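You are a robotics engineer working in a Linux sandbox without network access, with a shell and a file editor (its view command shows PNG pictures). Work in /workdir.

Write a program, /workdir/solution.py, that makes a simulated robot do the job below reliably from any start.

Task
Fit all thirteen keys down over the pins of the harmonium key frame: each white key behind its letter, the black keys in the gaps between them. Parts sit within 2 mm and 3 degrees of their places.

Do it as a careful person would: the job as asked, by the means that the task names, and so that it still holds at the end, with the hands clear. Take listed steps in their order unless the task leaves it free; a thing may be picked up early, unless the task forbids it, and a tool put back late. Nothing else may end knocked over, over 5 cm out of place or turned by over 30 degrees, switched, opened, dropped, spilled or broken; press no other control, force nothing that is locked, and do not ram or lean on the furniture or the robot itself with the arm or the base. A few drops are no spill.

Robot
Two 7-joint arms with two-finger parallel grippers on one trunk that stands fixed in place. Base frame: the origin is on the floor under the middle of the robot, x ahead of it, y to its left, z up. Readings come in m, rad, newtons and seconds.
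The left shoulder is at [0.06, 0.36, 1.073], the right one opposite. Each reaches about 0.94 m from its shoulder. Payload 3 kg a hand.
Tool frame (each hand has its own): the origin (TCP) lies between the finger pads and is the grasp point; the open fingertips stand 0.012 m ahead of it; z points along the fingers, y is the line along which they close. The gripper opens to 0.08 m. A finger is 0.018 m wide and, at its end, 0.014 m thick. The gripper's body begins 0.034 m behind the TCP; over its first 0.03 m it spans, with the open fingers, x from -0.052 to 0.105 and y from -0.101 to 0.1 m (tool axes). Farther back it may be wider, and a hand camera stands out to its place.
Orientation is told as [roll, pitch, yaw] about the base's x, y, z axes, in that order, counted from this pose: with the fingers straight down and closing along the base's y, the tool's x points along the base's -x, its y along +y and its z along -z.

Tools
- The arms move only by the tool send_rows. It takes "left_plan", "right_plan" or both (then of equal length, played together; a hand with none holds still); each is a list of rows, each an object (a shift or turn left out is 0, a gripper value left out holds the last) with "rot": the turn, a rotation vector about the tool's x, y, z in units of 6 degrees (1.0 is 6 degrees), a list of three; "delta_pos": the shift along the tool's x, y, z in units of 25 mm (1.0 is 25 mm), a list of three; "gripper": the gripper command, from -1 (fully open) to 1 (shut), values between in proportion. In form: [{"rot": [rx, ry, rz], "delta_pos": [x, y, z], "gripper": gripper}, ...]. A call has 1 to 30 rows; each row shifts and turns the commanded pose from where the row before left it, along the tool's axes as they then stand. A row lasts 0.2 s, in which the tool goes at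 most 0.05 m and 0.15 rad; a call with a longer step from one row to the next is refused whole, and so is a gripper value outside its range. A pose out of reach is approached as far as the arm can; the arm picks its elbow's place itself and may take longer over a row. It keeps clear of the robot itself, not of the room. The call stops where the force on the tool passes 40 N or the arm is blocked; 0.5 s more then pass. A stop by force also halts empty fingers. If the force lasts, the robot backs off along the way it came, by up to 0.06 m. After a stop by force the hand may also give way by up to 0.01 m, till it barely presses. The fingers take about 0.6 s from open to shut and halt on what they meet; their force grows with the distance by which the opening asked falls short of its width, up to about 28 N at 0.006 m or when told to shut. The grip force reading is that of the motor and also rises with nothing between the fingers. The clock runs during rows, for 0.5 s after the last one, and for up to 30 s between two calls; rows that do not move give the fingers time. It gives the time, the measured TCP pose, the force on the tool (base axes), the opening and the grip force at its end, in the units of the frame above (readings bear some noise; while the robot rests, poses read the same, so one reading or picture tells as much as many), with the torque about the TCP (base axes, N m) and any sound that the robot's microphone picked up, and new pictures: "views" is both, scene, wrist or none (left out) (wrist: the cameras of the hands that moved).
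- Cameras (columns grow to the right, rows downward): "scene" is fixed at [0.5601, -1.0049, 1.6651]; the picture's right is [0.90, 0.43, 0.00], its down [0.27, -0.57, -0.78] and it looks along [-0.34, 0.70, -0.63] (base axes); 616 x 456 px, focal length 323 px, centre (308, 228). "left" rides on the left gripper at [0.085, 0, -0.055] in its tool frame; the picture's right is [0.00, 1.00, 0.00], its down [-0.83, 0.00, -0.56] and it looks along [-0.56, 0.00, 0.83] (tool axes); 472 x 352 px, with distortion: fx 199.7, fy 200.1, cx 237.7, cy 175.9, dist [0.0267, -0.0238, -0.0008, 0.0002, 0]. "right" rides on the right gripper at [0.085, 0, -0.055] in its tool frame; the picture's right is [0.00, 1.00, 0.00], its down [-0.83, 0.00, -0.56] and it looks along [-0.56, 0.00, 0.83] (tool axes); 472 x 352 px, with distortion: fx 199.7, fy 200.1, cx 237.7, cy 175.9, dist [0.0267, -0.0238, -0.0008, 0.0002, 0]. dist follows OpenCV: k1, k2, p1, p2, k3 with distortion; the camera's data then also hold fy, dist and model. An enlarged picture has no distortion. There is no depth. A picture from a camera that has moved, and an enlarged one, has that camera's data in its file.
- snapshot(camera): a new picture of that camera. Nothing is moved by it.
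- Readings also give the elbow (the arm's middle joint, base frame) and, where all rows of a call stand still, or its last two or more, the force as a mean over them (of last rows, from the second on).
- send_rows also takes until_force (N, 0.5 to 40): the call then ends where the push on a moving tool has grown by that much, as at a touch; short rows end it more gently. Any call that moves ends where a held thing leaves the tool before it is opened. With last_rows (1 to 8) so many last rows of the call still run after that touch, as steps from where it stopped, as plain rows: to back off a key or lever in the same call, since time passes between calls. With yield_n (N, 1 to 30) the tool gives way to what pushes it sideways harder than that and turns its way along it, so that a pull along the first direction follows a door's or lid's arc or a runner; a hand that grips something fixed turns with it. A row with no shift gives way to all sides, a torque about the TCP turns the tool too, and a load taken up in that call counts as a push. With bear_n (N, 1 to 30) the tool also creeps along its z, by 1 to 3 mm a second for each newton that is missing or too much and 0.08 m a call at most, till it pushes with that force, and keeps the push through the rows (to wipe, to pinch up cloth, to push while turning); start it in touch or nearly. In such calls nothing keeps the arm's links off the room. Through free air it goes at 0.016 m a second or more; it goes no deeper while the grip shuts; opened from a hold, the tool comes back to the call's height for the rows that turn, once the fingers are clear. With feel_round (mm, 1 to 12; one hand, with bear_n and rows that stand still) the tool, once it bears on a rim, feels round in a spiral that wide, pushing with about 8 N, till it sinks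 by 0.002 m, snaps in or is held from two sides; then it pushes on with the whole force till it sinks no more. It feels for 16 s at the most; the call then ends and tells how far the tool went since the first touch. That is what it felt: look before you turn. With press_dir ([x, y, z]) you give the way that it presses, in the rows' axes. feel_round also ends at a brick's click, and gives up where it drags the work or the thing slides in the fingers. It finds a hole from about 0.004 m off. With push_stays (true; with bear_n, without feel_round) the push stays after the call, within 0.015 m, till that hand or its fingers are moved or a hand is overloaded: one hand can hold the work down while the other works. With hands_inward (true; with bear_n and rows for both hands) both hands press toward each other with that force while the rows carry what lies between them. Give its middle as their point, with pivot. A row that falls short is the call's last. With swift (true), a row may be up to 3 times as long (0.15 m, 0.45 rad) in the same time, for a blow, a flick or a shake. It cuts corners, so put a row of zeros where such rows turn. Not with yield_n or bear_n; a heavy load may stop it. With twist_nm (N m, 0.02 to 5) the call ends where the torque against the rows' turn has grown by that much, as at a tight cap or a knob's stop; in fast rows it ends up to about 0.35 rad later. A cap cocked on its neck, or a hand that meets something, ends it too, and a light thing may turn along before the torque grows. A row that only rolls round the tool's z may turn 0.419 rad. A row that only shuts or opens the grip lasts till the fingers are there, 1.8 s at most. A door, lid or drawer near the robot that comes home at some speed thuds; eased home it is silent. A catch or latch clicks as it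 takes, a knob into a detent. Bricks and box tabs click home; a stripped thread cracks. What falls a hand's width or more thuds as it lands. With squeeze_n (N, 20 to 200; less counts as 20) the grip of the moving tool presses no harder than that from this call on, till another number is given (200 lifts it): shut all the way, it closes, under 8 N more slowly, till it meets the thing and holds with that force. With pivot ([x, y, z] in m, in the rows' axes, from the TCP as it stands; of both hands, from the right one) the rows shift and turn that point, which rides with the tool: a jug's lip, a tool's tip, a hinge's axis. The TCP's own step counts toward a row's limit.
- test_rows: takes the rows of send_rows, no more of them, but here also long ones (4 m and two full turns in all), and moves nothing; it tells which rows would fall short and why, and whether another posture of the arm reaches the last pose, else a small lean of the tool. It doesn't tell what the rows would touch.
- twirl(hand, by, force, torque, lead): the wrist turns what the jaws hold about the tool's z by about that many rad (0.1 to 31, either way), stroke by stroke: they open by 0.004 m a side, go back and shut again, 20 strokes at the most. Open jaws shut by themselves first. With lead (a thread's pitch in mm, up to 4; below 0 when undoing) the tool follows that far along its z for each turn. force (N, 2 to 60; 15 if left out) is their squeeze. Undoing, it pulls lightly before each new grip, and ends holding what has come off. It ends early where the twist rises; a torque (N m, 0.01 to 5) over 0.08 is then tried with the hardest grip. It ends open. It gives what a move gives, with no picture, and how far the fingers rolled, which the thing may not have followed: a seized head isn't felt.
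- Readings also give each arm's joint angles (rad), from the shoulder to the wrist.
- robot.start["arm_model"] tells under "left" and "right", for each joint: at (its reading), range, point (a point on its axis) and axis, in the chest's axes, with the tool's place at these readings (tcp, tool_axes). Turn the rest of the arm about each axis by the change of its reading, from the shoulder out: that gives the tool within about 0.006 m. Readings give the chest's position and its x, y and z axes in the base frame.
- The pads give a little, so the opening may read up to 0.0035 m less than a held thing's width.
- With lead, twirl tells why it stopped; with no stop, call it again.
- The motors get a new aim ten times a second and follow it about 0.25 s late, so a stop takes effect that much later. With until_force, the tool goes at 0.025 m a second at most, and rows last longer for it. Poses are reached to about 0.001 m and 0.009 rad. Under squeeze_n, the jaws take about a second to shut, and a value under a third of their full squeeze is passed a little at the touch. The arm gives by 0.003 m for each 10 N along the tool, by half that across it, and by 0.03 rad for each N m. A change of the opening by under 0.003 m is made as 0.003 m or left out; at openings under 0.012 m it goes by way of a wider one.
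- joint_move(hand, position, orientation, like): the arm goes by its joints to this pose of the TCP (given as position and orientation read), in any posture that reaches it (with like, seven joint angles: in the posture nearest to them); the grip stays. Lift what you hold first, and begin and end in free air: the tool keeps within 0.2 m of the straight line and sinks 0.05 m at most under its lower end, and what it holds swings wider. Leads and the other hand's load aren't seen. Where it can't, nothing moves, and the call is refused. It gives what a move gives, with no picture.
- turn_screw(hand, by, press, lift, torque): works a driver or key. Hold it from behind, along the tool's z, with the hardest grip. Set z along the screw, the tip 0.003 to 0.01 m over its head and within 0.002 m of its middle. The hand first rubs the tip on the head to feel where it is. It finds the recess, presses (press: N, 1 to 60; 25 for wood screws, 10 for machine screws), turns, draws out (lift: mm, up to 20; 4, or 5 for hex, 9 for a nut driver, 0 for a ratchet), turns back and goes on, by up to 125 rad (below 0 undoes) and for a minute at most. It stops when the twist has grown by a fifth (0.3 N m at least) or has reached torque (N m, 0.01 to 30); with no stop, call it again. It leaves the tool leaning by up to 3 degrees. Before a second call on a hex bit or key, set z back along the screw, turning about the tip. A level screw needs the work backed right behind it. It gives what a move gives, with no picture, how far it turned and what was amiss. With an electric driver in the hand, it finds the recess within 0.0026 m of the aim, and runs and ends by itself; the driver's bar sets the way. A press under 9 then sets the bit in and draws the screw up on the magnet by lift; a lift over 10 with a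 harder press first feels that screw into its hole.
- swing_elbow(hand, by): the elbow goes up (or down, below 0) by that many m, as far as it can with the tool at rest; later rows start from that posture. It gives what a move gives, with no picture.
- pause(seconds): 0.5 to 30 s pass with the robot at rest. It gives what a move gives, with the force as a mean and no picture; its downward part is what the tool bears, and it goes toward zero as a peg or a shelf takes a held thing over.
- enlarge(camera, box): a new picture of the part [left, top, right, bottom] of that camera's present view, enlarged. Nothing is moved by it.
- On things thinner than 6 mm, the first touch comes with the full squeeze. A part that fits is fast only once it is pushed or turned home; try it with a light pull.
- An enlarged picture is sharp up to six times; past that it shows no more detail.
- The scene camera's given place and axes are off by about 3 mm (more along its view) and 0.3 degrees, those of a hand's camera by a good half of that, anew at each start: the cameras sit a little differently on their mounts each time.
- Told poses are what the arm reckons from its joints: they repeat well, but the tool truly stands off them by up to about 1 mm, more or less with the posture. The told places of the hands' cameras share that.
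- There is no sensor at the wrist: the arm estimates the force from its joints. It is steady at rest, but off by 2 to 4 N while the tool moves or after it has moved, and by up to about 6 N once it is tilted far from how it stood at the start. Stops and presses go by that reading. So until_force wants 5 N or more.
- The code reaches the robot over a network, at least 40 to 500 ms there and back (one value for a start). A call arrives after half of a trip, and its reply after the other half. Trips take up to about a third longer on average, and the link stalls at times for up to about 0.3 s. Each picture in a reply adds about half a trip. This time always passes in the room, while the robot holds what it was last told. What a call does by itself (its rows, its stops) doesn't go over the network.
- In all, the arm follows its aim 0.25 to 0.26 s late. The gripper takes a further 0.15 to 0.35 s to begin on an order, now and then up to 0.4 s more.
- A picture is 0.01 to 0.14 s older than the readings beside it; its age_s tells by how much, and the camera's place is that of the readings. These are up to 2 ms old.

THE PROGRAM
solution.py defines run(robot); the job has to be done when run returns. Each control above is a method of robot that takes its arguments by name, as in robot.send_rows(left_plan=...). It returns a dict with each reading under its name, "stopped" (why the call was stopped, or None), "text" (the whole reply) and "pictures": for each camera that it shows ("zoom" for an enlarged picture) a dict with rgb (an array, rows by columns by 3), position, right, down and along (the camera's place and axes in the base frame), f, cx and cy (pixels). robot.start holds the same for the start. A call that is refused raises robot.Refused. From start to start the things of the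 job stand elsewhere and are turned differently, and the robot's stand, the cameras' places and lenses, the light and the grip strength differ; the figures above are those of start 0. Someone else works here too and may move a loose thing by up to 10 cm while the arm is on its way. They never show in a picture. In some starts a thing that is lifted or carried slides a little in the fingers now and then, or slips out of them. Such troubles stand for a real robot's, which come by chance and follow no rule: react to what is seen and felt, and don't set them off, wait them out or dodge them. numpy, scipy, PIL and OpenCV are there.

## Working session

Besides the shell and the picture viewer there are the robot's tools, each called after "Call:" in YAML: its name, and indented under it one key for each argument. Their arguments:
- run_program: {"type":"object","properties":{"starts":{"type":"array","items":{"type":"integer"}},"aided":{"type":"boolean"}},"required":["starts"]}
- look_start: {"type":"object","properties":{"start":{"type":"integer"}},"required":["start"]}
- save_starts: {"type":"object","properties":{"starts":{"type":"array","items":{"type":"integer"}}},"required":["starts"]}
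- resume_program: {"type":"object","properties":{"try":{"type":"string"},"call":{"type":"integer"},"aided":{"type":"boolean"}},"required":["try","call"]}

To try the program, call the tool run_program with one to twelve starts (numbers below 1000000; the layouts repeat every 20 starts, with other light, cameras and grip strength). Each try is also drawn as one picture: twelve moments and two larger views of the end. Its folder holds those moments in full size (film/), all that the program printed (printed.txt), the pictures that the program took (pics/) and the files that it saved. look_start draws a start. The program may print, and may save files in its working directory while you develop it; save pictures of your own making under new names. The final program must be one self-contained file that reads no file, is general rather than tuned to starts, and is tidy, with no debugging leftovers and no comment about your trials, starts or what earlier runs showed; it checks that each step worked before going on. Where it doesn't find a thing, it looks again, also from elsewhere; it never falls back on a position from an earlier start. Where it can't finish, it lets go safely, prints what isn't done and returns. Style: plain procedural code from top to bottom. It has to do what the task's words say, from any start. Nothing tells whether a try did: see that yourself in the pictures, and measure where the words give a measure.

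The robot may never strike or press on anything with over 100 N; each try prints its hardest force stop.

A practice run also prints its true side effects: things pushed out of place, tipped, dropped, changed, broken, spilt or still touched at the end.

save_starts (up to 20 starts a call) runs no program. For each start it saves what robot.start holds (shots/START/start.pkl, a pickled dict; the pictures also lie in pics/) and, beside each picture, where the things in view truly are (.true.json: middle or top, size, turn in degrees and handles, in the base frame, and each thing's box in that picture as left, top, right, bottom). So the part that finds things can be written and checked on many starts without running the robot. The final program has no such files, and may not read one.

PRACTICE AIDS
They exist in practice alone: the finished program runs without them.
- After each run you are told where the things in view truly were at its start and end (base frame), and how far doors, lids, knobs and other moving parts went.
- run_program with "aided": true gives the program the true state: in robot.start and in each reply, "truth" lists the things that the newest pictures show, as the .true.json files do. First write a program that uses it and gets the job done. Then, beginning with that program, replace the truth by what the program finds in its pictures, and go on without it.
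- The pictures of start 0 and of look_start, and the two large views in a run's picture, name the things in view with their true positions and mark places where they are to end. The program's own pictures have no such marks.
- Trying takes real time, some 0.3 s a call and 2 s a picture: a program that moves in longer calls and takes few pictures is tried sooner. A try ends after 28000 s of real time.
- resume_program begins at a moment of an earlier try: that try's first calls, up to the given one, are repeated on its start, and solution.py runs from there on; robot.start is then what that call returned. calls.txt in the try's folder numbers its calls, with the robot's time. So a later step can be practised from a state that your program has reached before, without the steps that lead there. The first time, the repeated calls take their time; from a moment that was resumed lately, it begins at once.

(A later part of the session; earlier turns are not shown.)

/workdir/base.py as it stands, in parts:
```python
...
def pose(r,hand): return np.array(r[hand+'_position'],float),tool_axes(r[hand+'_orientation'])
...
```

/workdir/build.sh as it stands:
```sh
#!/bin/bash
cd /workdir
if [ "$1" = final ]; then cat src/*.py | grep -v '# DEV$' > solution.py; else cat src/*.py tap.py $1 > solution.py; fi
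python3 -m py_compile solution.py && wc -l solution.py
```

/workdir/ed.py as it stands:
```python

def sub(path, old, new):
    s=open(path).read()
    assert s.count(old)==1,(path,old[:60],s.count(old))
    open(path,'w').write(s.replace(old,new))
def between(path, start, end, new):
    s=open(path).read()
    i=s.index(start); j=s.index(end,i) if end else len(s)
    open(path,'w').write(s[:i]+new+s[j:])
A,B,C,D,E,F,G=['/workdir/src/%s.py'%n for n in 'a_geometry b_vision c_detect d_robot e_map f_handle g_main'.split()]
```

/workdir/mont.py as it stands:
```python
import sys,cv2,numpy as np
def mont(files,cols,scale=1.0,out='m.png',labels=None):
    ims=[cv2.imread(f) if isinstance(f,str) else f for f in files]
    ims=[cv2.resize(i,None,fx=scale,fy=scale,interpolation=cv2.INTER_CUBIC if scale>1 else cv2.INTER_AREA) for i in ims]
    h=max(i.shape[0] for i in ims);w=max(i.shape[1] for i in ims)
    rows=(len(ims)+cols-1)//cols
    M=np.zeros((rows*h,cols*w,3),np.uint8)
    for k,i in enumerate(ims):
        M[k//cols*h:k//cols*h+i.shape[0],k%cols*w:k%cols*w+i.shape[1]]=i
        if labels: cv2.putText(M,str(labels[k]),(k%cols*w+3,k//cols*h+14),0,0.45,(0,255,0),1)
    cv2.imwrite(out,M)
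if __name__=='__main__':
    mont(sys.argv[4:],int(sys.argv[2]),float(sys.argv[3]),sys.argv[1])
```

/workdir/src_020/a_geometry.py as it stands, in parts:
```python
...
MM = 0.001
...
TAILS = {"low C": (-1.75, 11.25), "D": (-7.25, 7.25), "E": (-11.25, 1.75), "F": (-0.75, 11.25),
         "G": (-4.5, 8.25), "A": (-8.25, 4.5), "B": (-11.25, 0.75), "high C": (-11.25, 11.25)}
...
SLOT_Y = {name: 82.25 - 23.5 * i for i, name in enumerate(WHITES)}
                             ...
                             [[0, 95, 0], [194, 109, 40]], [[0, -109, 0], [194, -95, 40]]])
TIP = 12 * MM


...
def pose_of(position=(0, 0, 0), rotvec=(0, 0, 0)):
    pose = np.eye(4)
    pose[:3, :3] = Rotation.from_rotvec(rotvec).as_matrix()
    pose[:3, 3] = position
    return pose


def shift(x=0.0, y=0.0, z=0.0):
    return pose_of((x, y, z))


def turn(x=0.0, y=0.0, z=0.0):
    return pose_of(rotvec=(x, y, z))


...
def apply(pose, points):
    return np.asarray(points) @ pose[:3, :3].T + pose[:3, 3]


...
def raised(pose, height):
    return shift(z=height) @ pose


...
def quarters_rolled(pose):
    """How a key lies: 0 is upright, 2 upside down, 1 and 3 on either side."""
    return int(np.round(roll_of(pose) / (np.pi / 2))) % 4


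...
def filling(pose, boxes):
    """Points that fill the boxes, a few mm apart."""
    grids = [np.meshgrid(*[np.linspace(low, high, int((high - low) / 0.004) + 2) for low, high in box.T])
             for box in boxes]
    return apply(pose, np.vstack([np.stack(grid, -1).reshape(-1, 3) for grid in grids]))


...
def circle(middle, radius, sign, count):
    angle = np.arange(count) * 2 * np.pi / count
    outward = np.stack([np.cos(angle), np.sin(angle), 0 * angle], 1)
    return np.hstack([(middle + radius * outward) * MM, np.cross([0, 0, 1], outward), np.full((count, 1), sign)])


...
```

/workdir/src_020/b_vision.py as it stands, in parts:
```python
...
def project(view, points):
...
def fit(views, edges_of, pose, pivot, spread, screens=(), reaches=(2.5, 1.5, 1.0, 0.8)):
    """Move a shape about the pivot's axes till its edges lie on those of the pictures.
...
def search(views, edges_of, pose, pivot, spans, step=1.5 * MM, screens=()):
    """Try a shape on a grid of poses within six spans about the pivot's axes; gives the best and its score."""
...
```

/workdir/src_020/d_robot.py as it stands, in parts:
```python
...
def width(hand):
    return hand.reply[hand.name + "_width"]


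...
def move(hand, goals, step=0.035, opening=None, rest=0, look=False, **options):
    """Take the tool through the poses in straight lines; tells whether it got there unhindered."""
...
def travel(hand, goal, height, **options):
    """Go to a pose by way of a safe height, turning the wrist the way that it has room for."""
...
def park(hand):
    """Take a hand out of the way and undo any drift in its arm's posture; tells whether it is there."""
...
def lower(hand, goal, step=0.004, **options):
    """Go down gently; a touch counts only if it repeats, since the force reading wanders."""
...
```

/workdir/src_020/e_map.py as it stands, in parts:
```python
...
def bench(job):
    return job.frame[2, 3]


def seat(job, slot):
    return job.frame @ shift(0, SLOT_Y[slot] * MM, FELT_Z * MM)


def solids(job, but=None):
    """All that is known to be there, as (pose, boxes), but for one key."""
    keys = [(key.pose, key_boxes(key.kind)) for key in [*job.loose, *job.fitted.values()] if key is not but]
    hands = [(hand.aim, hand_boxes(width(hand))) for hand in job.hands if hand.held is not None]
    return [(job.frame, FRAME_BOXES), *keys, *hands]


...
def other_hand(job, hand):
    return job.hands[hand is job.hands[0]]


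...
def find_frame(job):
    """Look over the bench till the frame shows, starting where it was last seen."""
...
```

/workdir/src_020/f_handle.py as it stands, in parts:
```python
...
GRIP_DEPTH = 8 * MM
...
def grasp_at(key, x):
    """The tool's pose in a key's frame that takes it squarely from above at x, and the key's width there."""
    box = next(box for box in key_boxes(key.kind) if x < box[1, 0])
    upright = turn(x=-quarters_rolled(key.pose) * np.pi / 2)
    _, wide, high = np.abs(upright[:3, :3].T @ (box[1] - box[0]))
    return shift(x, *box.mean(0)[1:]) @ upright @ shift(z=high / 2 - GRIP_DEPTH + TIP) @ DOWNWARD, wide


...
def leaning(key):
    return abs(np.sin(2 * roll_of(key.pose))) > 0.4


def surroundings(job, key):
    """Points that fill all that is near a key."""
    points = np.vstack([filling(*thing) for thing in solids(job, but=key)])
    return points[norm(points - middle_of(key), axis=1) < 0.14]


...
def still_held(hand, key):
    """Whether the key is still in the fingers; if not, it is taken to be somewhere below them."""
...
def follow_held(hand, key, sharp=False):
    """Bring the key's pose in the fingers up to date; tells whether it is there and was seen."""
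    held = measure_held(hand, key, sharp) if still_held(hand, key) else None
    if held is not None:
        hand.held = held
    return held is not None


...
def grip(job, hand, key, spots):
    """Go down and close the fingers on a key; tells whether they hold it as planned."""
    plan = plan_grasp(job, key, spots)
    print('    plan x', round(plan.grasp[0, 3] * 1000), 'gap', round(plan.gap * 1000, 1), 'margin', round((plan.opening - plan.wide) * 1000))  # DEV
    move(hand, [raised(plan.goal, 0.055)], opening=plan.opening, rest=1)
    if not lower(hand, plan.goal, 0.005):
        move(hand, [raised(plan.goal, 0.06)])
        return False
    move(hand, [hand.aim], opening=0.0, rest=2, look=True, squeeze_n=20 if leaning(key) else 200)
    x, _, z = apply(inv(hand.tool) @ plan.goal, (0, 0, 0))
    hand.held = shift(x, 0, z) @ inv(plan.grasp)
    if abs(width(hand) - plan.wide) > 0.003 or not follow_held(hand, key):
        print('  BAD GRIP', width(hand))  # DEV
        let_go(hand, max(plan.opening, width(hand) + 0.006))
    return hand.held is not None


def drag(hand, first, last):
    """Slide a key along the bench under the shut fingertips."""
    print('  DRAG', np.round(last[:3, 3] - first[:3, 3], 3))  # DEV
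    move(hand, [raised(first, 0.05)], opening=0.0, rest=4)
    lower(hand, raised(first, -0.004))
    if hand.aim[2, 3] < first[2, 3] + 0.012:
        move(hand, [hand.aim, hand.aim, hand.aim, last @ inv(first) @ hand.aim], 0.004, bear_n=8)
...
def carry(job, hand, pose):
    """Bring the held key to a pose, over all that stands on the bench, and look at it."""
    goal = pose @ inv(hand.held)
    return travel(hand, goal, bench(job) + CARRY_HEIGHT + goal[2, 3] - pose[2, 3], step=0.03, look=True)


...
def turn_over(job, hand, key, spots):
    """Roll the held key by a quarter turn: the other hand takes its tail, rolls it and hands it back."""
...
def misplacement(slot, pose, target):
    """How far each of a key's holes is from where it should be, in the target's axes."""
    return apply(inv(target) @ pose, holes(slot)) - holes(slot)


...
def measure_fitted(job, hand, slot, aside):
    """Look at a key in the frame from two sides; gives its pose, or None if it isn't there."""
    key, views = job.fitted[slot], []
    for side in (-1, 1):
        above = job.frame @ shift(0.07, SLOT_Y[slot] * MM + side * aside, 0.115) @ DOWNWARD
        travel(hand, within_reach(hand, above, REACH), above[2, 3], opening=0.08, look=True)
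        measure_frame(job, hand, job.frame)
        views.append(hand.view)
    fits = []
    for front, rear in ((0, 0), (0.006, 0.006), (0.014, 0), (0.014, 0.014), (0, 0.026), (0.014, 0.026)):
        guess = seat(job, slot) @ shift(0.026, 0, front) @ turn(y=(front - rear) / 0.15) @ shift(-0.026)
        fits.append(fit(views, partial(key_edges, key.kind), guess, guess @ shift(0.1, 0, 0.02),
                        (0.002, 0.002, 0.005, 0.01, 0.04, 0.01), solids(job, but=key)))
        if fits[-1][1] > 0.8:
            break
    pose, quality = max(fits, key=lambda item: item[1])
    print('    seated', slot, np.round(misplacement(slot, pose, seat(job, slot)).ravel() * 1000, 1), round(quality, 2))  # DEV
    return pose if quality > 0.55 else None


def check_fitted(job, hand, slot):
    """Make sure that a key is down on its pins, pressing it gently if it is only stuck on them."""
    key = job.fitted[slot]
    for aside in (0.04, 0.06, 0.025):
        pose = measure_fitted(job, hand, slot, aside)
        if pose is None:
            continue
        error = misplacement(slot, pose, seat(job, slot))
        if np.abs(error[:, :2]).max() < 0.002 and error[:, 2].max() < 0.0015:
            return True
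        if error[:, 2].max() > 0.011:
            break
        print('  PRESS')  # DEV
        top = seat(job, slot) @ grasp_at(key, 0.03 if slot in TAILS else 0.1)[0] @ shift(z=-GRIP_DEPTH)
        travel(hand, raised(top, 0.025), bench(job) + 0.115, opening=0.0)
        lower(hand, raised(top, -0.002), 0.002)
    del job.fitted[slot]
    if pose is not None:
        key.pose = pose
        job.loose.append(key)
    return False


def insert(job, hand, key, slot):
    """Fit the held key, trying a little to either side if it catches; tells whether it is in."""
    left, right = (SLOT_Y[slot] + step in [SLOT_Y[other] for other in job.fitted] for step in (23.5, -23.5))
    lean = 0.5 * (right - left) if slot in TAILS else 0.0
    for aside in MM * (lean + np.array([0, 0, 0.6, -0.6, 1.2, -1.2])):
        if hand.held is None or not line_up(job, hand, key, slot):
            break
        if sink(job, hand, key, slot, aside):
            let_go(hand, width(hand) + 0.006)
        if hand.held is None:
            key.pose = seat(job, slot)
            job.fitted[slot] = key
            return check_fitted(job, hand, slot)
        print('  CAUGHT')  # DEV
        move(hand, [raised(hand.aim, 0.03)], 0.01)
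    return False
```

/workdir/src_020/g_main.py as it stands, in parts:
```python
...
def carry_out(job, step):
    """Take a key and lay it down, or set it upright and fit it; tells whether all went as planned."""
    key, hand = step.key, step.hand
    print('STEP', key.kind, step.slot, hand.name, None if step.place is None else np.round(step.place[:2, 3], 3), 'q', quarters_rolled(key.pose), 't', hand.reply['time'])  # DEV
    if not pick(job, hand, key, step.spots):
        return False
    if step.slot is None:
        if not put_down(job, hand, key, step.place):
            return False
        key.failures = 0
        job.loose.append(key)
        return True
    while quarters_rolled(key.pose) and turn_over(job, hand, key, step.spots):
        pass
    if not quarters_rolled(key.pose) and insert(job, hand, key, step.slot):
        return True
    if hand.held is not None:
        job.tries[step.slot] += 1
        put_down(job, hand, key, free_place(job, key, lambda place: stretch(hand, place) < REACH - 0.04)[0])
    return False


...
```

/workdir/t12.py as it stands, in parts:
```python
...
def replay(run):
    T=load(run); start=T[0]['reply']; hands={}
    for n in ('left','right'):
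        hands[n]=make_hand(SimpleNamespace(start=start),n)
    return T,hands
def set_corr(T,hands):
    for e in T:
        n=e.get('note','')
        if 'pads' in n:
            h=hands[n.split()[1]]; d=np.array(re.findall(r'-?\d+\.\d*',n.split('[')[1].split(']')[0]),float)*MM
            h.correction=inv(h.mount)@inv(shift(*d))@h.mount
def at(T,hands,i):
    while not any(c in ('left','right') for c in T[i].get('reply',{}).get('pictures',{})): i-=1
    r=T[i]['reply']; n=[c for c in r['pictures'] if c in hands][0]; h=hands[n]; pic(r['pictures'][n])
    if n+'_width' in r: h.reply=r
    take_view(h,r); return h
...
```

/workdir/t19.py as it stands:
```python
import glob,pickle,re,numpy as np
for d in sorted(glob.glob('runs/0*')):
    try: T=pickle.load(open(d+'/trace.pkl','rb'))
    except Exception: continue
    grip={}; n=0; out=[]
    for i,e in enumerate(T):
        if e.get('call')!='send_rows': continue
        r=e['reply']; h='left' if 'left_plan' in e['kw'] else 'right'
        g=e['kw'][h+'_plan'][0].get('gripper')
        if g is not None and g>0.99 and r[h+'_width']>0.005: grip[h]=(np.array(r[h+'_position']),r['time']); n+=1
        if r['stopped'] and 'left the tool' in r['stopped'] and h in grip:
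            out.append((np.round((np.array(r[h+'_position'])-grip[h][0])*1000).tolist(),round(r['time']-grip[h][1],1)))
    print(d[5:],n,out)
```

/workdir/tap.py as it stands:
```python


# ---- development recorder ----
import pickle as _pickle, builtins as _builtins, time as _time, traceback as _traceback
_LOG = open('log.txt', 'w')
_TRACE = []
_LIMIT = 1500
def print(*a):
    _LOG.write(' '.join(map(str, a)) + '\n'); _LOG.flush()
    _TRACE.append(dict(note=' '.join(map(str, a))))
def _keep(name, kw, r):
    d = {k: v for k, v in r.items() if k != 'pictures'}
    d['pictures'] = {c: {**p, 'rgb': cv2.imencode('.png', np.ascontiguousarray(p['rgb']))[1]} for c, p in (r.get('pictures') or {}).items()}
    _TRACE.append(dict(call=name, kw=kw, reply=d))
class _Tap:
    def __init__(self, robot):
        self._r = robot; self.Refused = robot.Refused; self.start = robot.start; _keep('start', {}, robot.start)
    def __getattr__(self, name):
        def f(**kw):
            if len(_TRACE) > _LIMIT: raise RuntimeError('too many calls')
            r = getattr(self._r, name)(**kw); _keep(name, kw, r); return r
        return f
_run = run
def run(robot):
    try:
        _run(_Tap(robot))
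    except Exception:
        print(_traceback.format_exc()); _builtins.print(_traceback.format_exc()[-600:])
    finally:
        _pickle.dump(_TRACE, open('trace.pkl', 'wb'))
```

View /workdir/v/b.png

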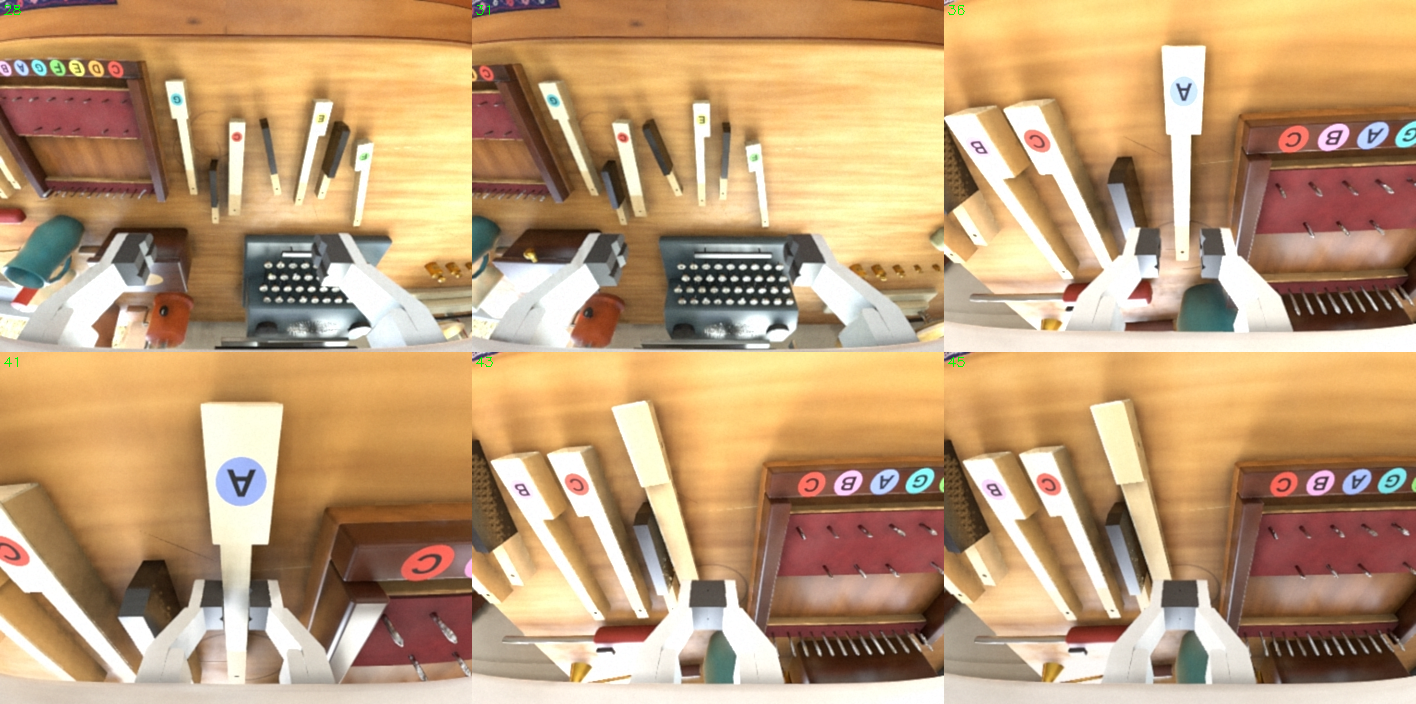

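View /workdir/v/a.png

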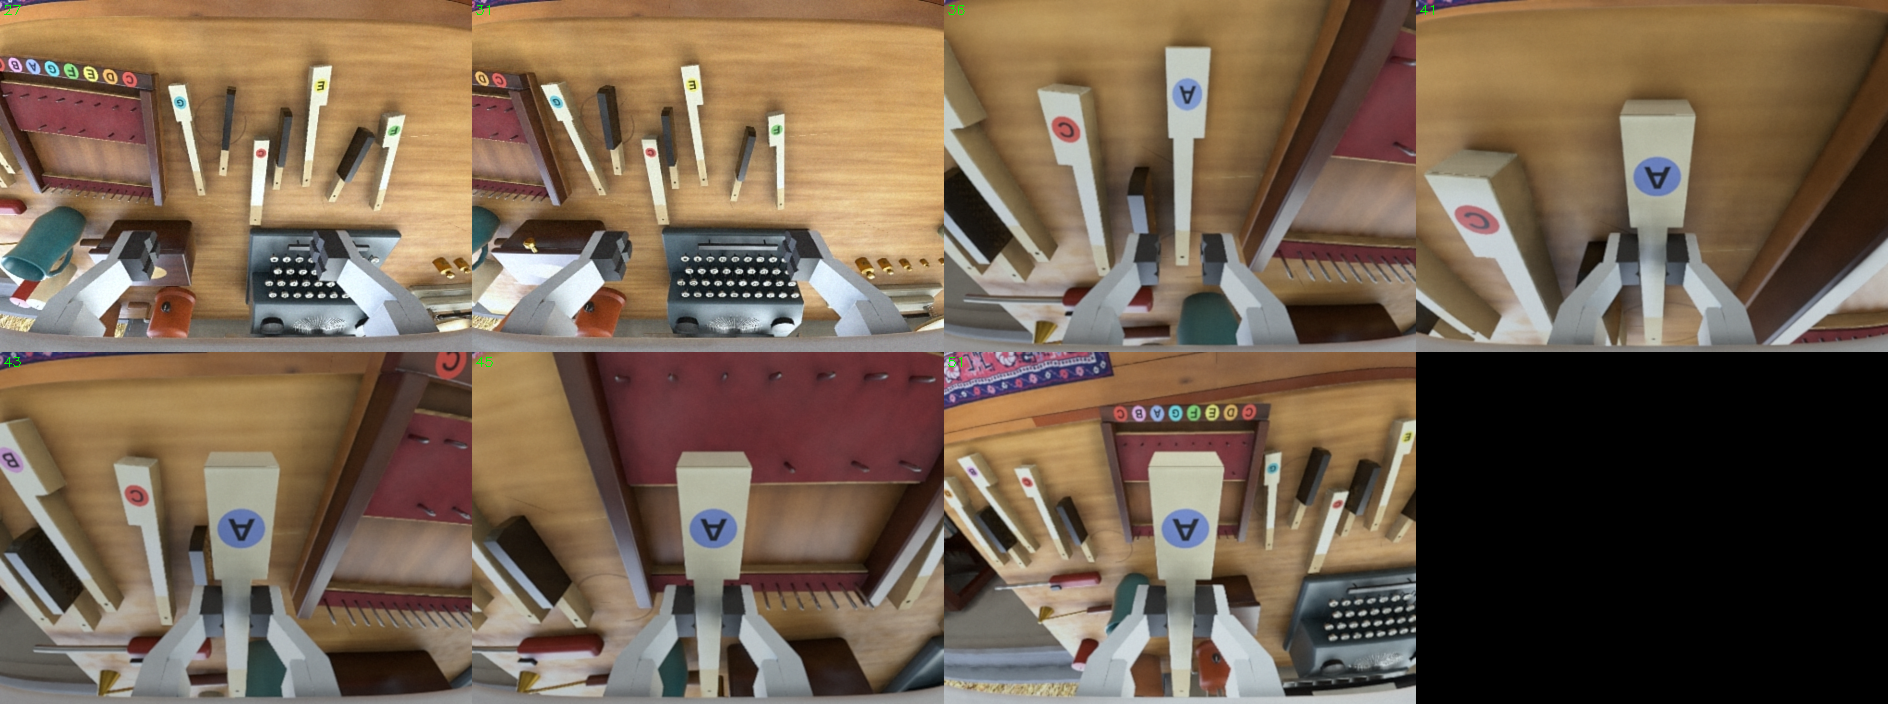

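```bash
cd /workdir && python3 tr.py 020_start202 "STEP E None" 0 24 | cut -c1-150; python3 t19.py | grep ^020
```

```text
255 STEP E None left [0.721 0.001] q 0 t 301.5
256    t 340.2 [0.449, -0.45, 1.0726] 0.0799 []
257    t 344.4 [0.7238, 0.1995, 0.8832] 0.0194 []
258     confirm E [-0.7  0.3  0.3  0.   1.7 -1.8] 0.98 -0.8
259     plan x 82 gap 11.4 margin 8
260    t 345.9 [0.7237, 0.1997, 0.8791] 0.0225 []
261    t 349.1 [0.7235, 0.1999, 0.8243] 0.0225 []
262    t 351.1 [0.7235, 0.1999, 0.8241] 0.0124 []
263     held  [-0.2  0.   0.4 -0.  -3.2  0. ] [0.77, 0.77] 0.0124
264    t 353.2 [0.7235, 0.1998, 0.8985] 0.0124 []
265     held  [-0.4  0.1  0.5 -0.  -2.1  0. ] [0.83, 0.84] 0.0124
266    t 356.7 [0.7073, -0.0049, 0.8703] 0.0124 []
267     held  [ 0.4 -0.1 -0.4  0.   3.2  0. ] [0.96, 0.96] 0.0124
268    t 358.2 [0.7074, -0.0037, 0.8502] 0.0 []
269       short left stopped in row 2 (left hand): the held thing left the tool; the comman [ 0.2  0.6 -0.   0.  -0.1 -3. ] [1.1, -2.7, -0.8]
270    t 360.1 [0.7074, -0.0046, 0.832] 0.0 []
271       short left stopped in row 7 (left hand): the force on the tool changed by as much [ 0.2 -0.3 -7.8  0.  -0.1 -3. ] [-2.1, -0.2, 0.7]
272    t 361.1 [0.7075, -0.0043, 0.8353] 0.0 []
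273    t 362.4 [0.7077, -0.0045, 0.8323] 0.0 []
274       short left stopped in row 4 (left hand): the force on the tool changed by as much [-0.1 -0.2 -8.1  0.  -0.1 -3. ] [-0.7, -2.3, -0.4]
275    t 363.4 [0.7078, -0.0045, 0.8344] 0.0 []
276    t 365.4 [0.7078, -0.0044, 0.8353] 0.0079 []
277    t 366.5 [0.7079, -0.0046, 0.8852] 0.0079 []
278 STEP E E right None q 0 t 340.2
020_start200 17 [([-0.0, -0.0, 75.0], 2.0)]
020_start201 14 []
020_start202 17 [([-16.0, -204.0, 26.0], 7.1)]
020_start203 13 []
020_start204 13 []
020_start205 13 []
020_start206 14 [([0.0, 1.0, 72.0], 2.2)]
020_start207 13 []
020_start208 14 []
020_start209 13 []
```

View /workdir/v/a.png

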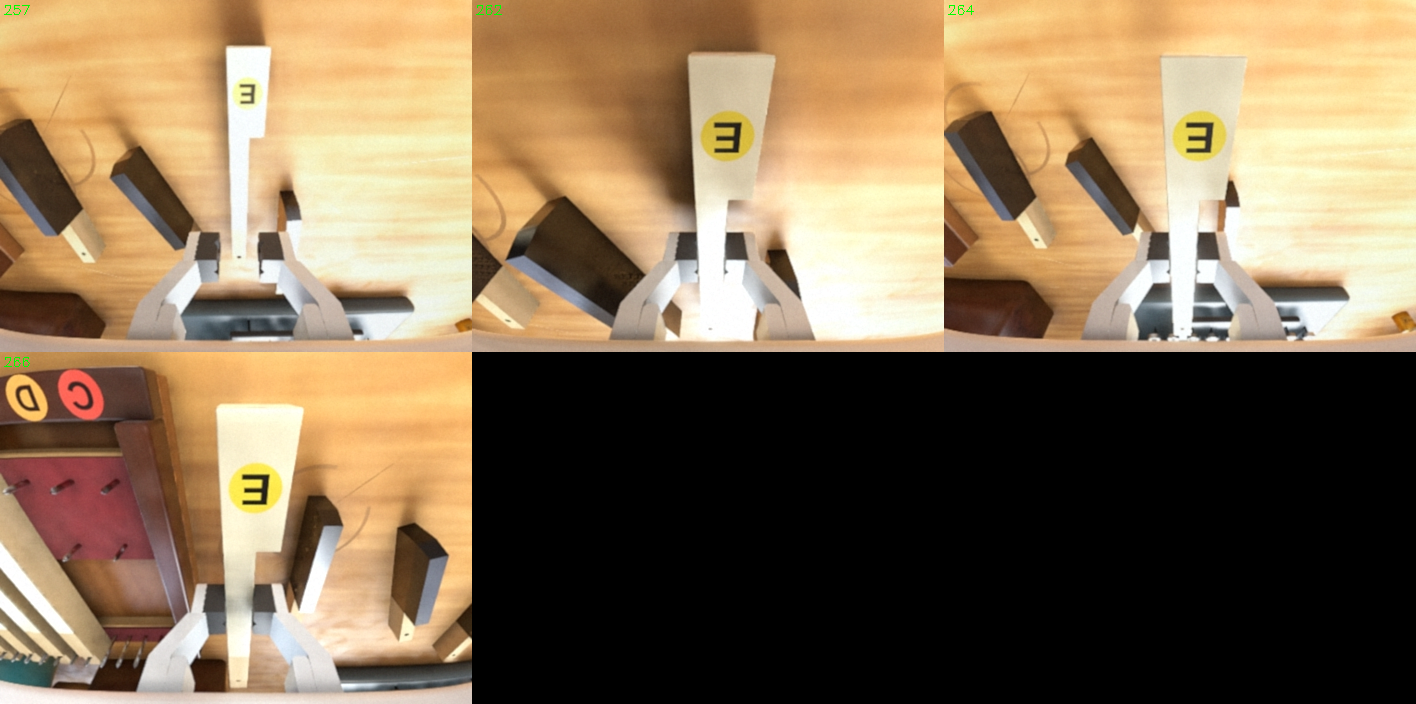

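```bash
cd /workdir && python3 - <<'E'
exec(open('ed.py').read())
sub(A,'''TIP = 12 * MM
''','''PIN_ROWS = MM * np.array([[[x - 1.5, -90, 27], [x + 1.5, 90, top]] for x, top in ((26, 41), (68, 41), (176, 53))])
TIP = 12 * MM
''')
sub(F,'''    points = np.vstack([filling(*thing) for thing in solids(job, but=key)])
    return points[norm''','''    points = np.vstack([filling(*thing) for thing in [*solids(job, but=key), (job.frame, PIN_ROWS)]])
    return points[norm''')
sub(F,'''    if abs(width(hand) - plan.wide) > 0.003 or not follow_held(hand, key):
''','''    if leaning(key):
        holds = plan.wide - 0.003 < width(hand) < plan.opening - 0.002
    else:
        holds = abs(width(hand) - plan.wide) < 0.003 and follow_held(hand, key)
    if not holds:
''')
sub(F,'''    """Go down and close the fingers on a key; tells whether they hold it as planned."""''','''    """Go down and close the fingers on a key; tells whether they hold it.  A leaning one may be held by two edges."""''')
sub(F,'''    follow_held(hand, key)
    if hand.held is None:
        return False
    if not arrived:
        pose[:2, 3] = (hand.aim @ hand.held)[:2, 3]
    goal = pose @ inv(hand.held)
    if arrived:
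        move(hand, [raised(goal, 0.025)])
    lower(hand, raised(goal, -0.001))
    let_go''','''    follow_held(hand, key)
    if hand.held is None:
        return False
    if not arrived:
        pose[:2, 3] = (hand.aim @ hand.held)[:2, 3]
    goal = pose @ inv(hand.held)
    if arrived:
        move(hand, [raised(goal, 0.03)])
    if not still_held(hand, key):
        return False
    lower(hand, raised(goal, -0.001))
    let_go''')
sub(G,'''    while quarters_rolled(key.pose) and turn_over(job, hand, key, step.spots):
        pass
    if not quarters_rolled(key.pose) and insert(job, hand, key, step.slot):
        return True
''','''    if not leaning(key):
        while quarters_rolled(key.pose) and turn_over(job, hand, key, step.spots):
            pass
        if not quarters_rolled(key.pose) and insert(job, hand, key, step.slot):
            return True
''')
E
grep -n "def lower" -A 10 src/d_robot.py; grep -n "pin" src/a_geometry.py; grep -rn "pins\? *=\|PIN" *.py | grep -v solution | head
```

```text
116:def lower(hand, goal, step=0.004, **options):
117-    """Go down gently; a touch counts only if it repeats, since the force reading wanders."""
118-    for _ in range(2):
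119-        if move(hand, [goal], step, until_force=7, **options):
120-            return True
121-        move(hand, [raised(hand.aim, 0.003)], **options)
122-    return False
123-
124-
125-def calibrate(hand):
126-    """Find out from the open finger pads how the camera sits on its mount."""
1:"""Fit the thirteen keys of a harmonium over the pins of its key frame.
5:frame in the same view, lowered onto its pins and checked.  White keys go in first.
111:def spine(key):
```

```bash
cd /workdir && python3 - <<'E'
exec(open('ed.py').read())
between(F,'def check_fitted','def insert','''def press(job, hand, slot):
    """Press gently on a key with the shut fingertips."""
    print('  PRESS')  # DEV
    top = seat(job, slot) @ grasp_at(job.fitted[slot], 0.03 if slot in TAILS else 0.1)[0] @ shift(z=-GRIP_DEPTH)
    travel(hand, raised(top, 0.025), bench(job) + 0.115, opening=0.0)
    lower(hand, raised(top, -0.002), 0.002)


def check_fitted(job, hand, slot):
    """Make sure that a key is down on its pins, pressing it if it is only stuck on them."""
    pose = None
    for aside in (0.04, 0.06, 0.025):
        if pose is not None:
            press(job, hand, slot)
        pose = measure_fitted(job, hand, slot, aside)
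        if pose is None:
            find_frame(job)
            continue
        error = misplacement(slot, pose, seat(job, slot))
        if np.abs(error[:, :2]).max() < 0.002 and error[:, 2].max() < 0.0015:
            return True
        if error[:, 2].max() > 0.011:
            break
    key = job.fitted.pop(slot)
    if pose is not None:
        key.pose = pose
        job.loose.append(key)
    return False


''')
sub(F,'''    key, views = job.fitted[slot], []
    for side in (-1, 1):''','''    key, views = job.fitted[slot], []
    if not park(other_hand(job, hand)):
        return None
    for side in (-1, 1):''')
E
cat > t23.py <<'E'
from t12 import *
T,hands=replay('020_start200'); set_corr(T,hands)
h=at(T,hands,36); frame=pose_of((0.659,-0.055,0.8),(0,0,np.radians(-1.3)))@shift(-0.087)
frame,q=fit([h.view],dot_edges,search([h.view],dot_edges,frame,frame,(0.009,0.009,0,0,0,0.04))[0],frame,(0.005,0.005,0.002,0.004,0.002,0.02)); print(q)
im=cv2.resize(h.view.rgb[...,::-1].astype(np.uint8),None,fx=3,fy=3,interpolation=cv2.INTER_CUBIC)
for s,y in SLOT_Y.items():
    for x,top,yy in ((26 if s in TAILS else 68,41,y),(176,53,y+(np.mean(TAILS[s]) if s in TAILS else 0))):
        for z,c in ((27,(0,255,0)),(top,(0,255,255))):
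            u=project(h.view,apply(frame,MM*np.array([[x,yy,z]])))[0]; cv2.circle(im,tuple(((u+.5)*3).astype(int)),3,c,-1)
cv2.imwrite('v/a.png',im[300:,850:])
E
python3 t23.py
```

```text
0.9647058823529412
```

View /workdir/v/a.png

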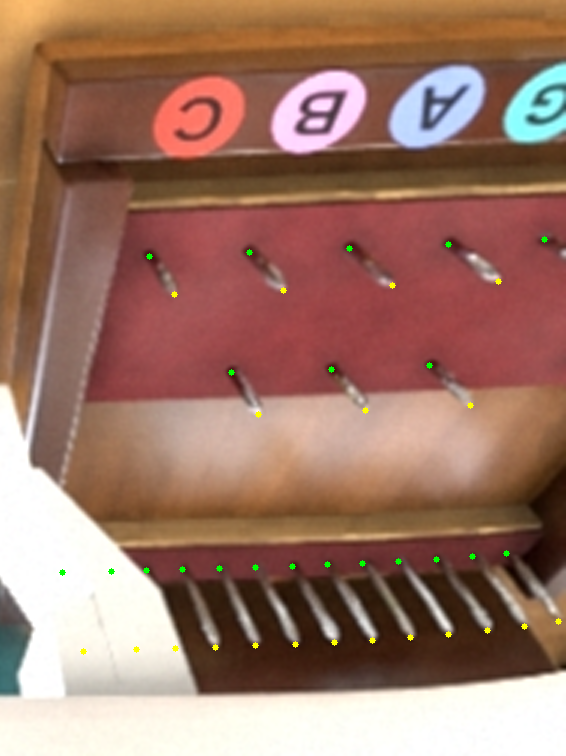

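```bash
cd /workdir && cat > x7.py <<'E'
_line_up=line_up; _n=[0,0]; _rng=[None]
def line_up(job, hand, key, slot):
    if _rng[0] is None: _rng[0]=np.random.default_rng(int(job.frame[0,3]*1e6))
    rng=_rng[0]; _n[0]+=1
    if _n[0] in (7,):
        print('FORCED FRAME'); d=pose_of((rng.uniform(-.04,.04),rng.uniform(-.03,.03),0)); new=d@job.frame@turn(z=rng.uniform(-.05,.05))
        for k in job.fitted.values(): k.pose=new@inv(job.frame)@k.pose
        job.frame=new
    if _n[0] in (3,6,10,14):
        far=rng.uniform()<0.5
        carry(job,hand,seat(job,slot)@shift(rng.uniform(-.02,.005),rng.uniform(-.05,.05) if far else rng.uniform(-.004,.004),.048)@turn(z=rng.uniform(-.05,.05)))
        a=hand.aim; move(hand,[a],opening=0.04,rest=4); move(hand,[raised(a,.03)]); move(hand,[hand.aim],opening=0.0,rest=4)
        print('FORCED DROP'); still_held(hand,key); return False
    return _line_up(job,hand,key,slot)
_LIMIT=1200
E
./build.sh x7.py
```

```text
1436 solution.py
```

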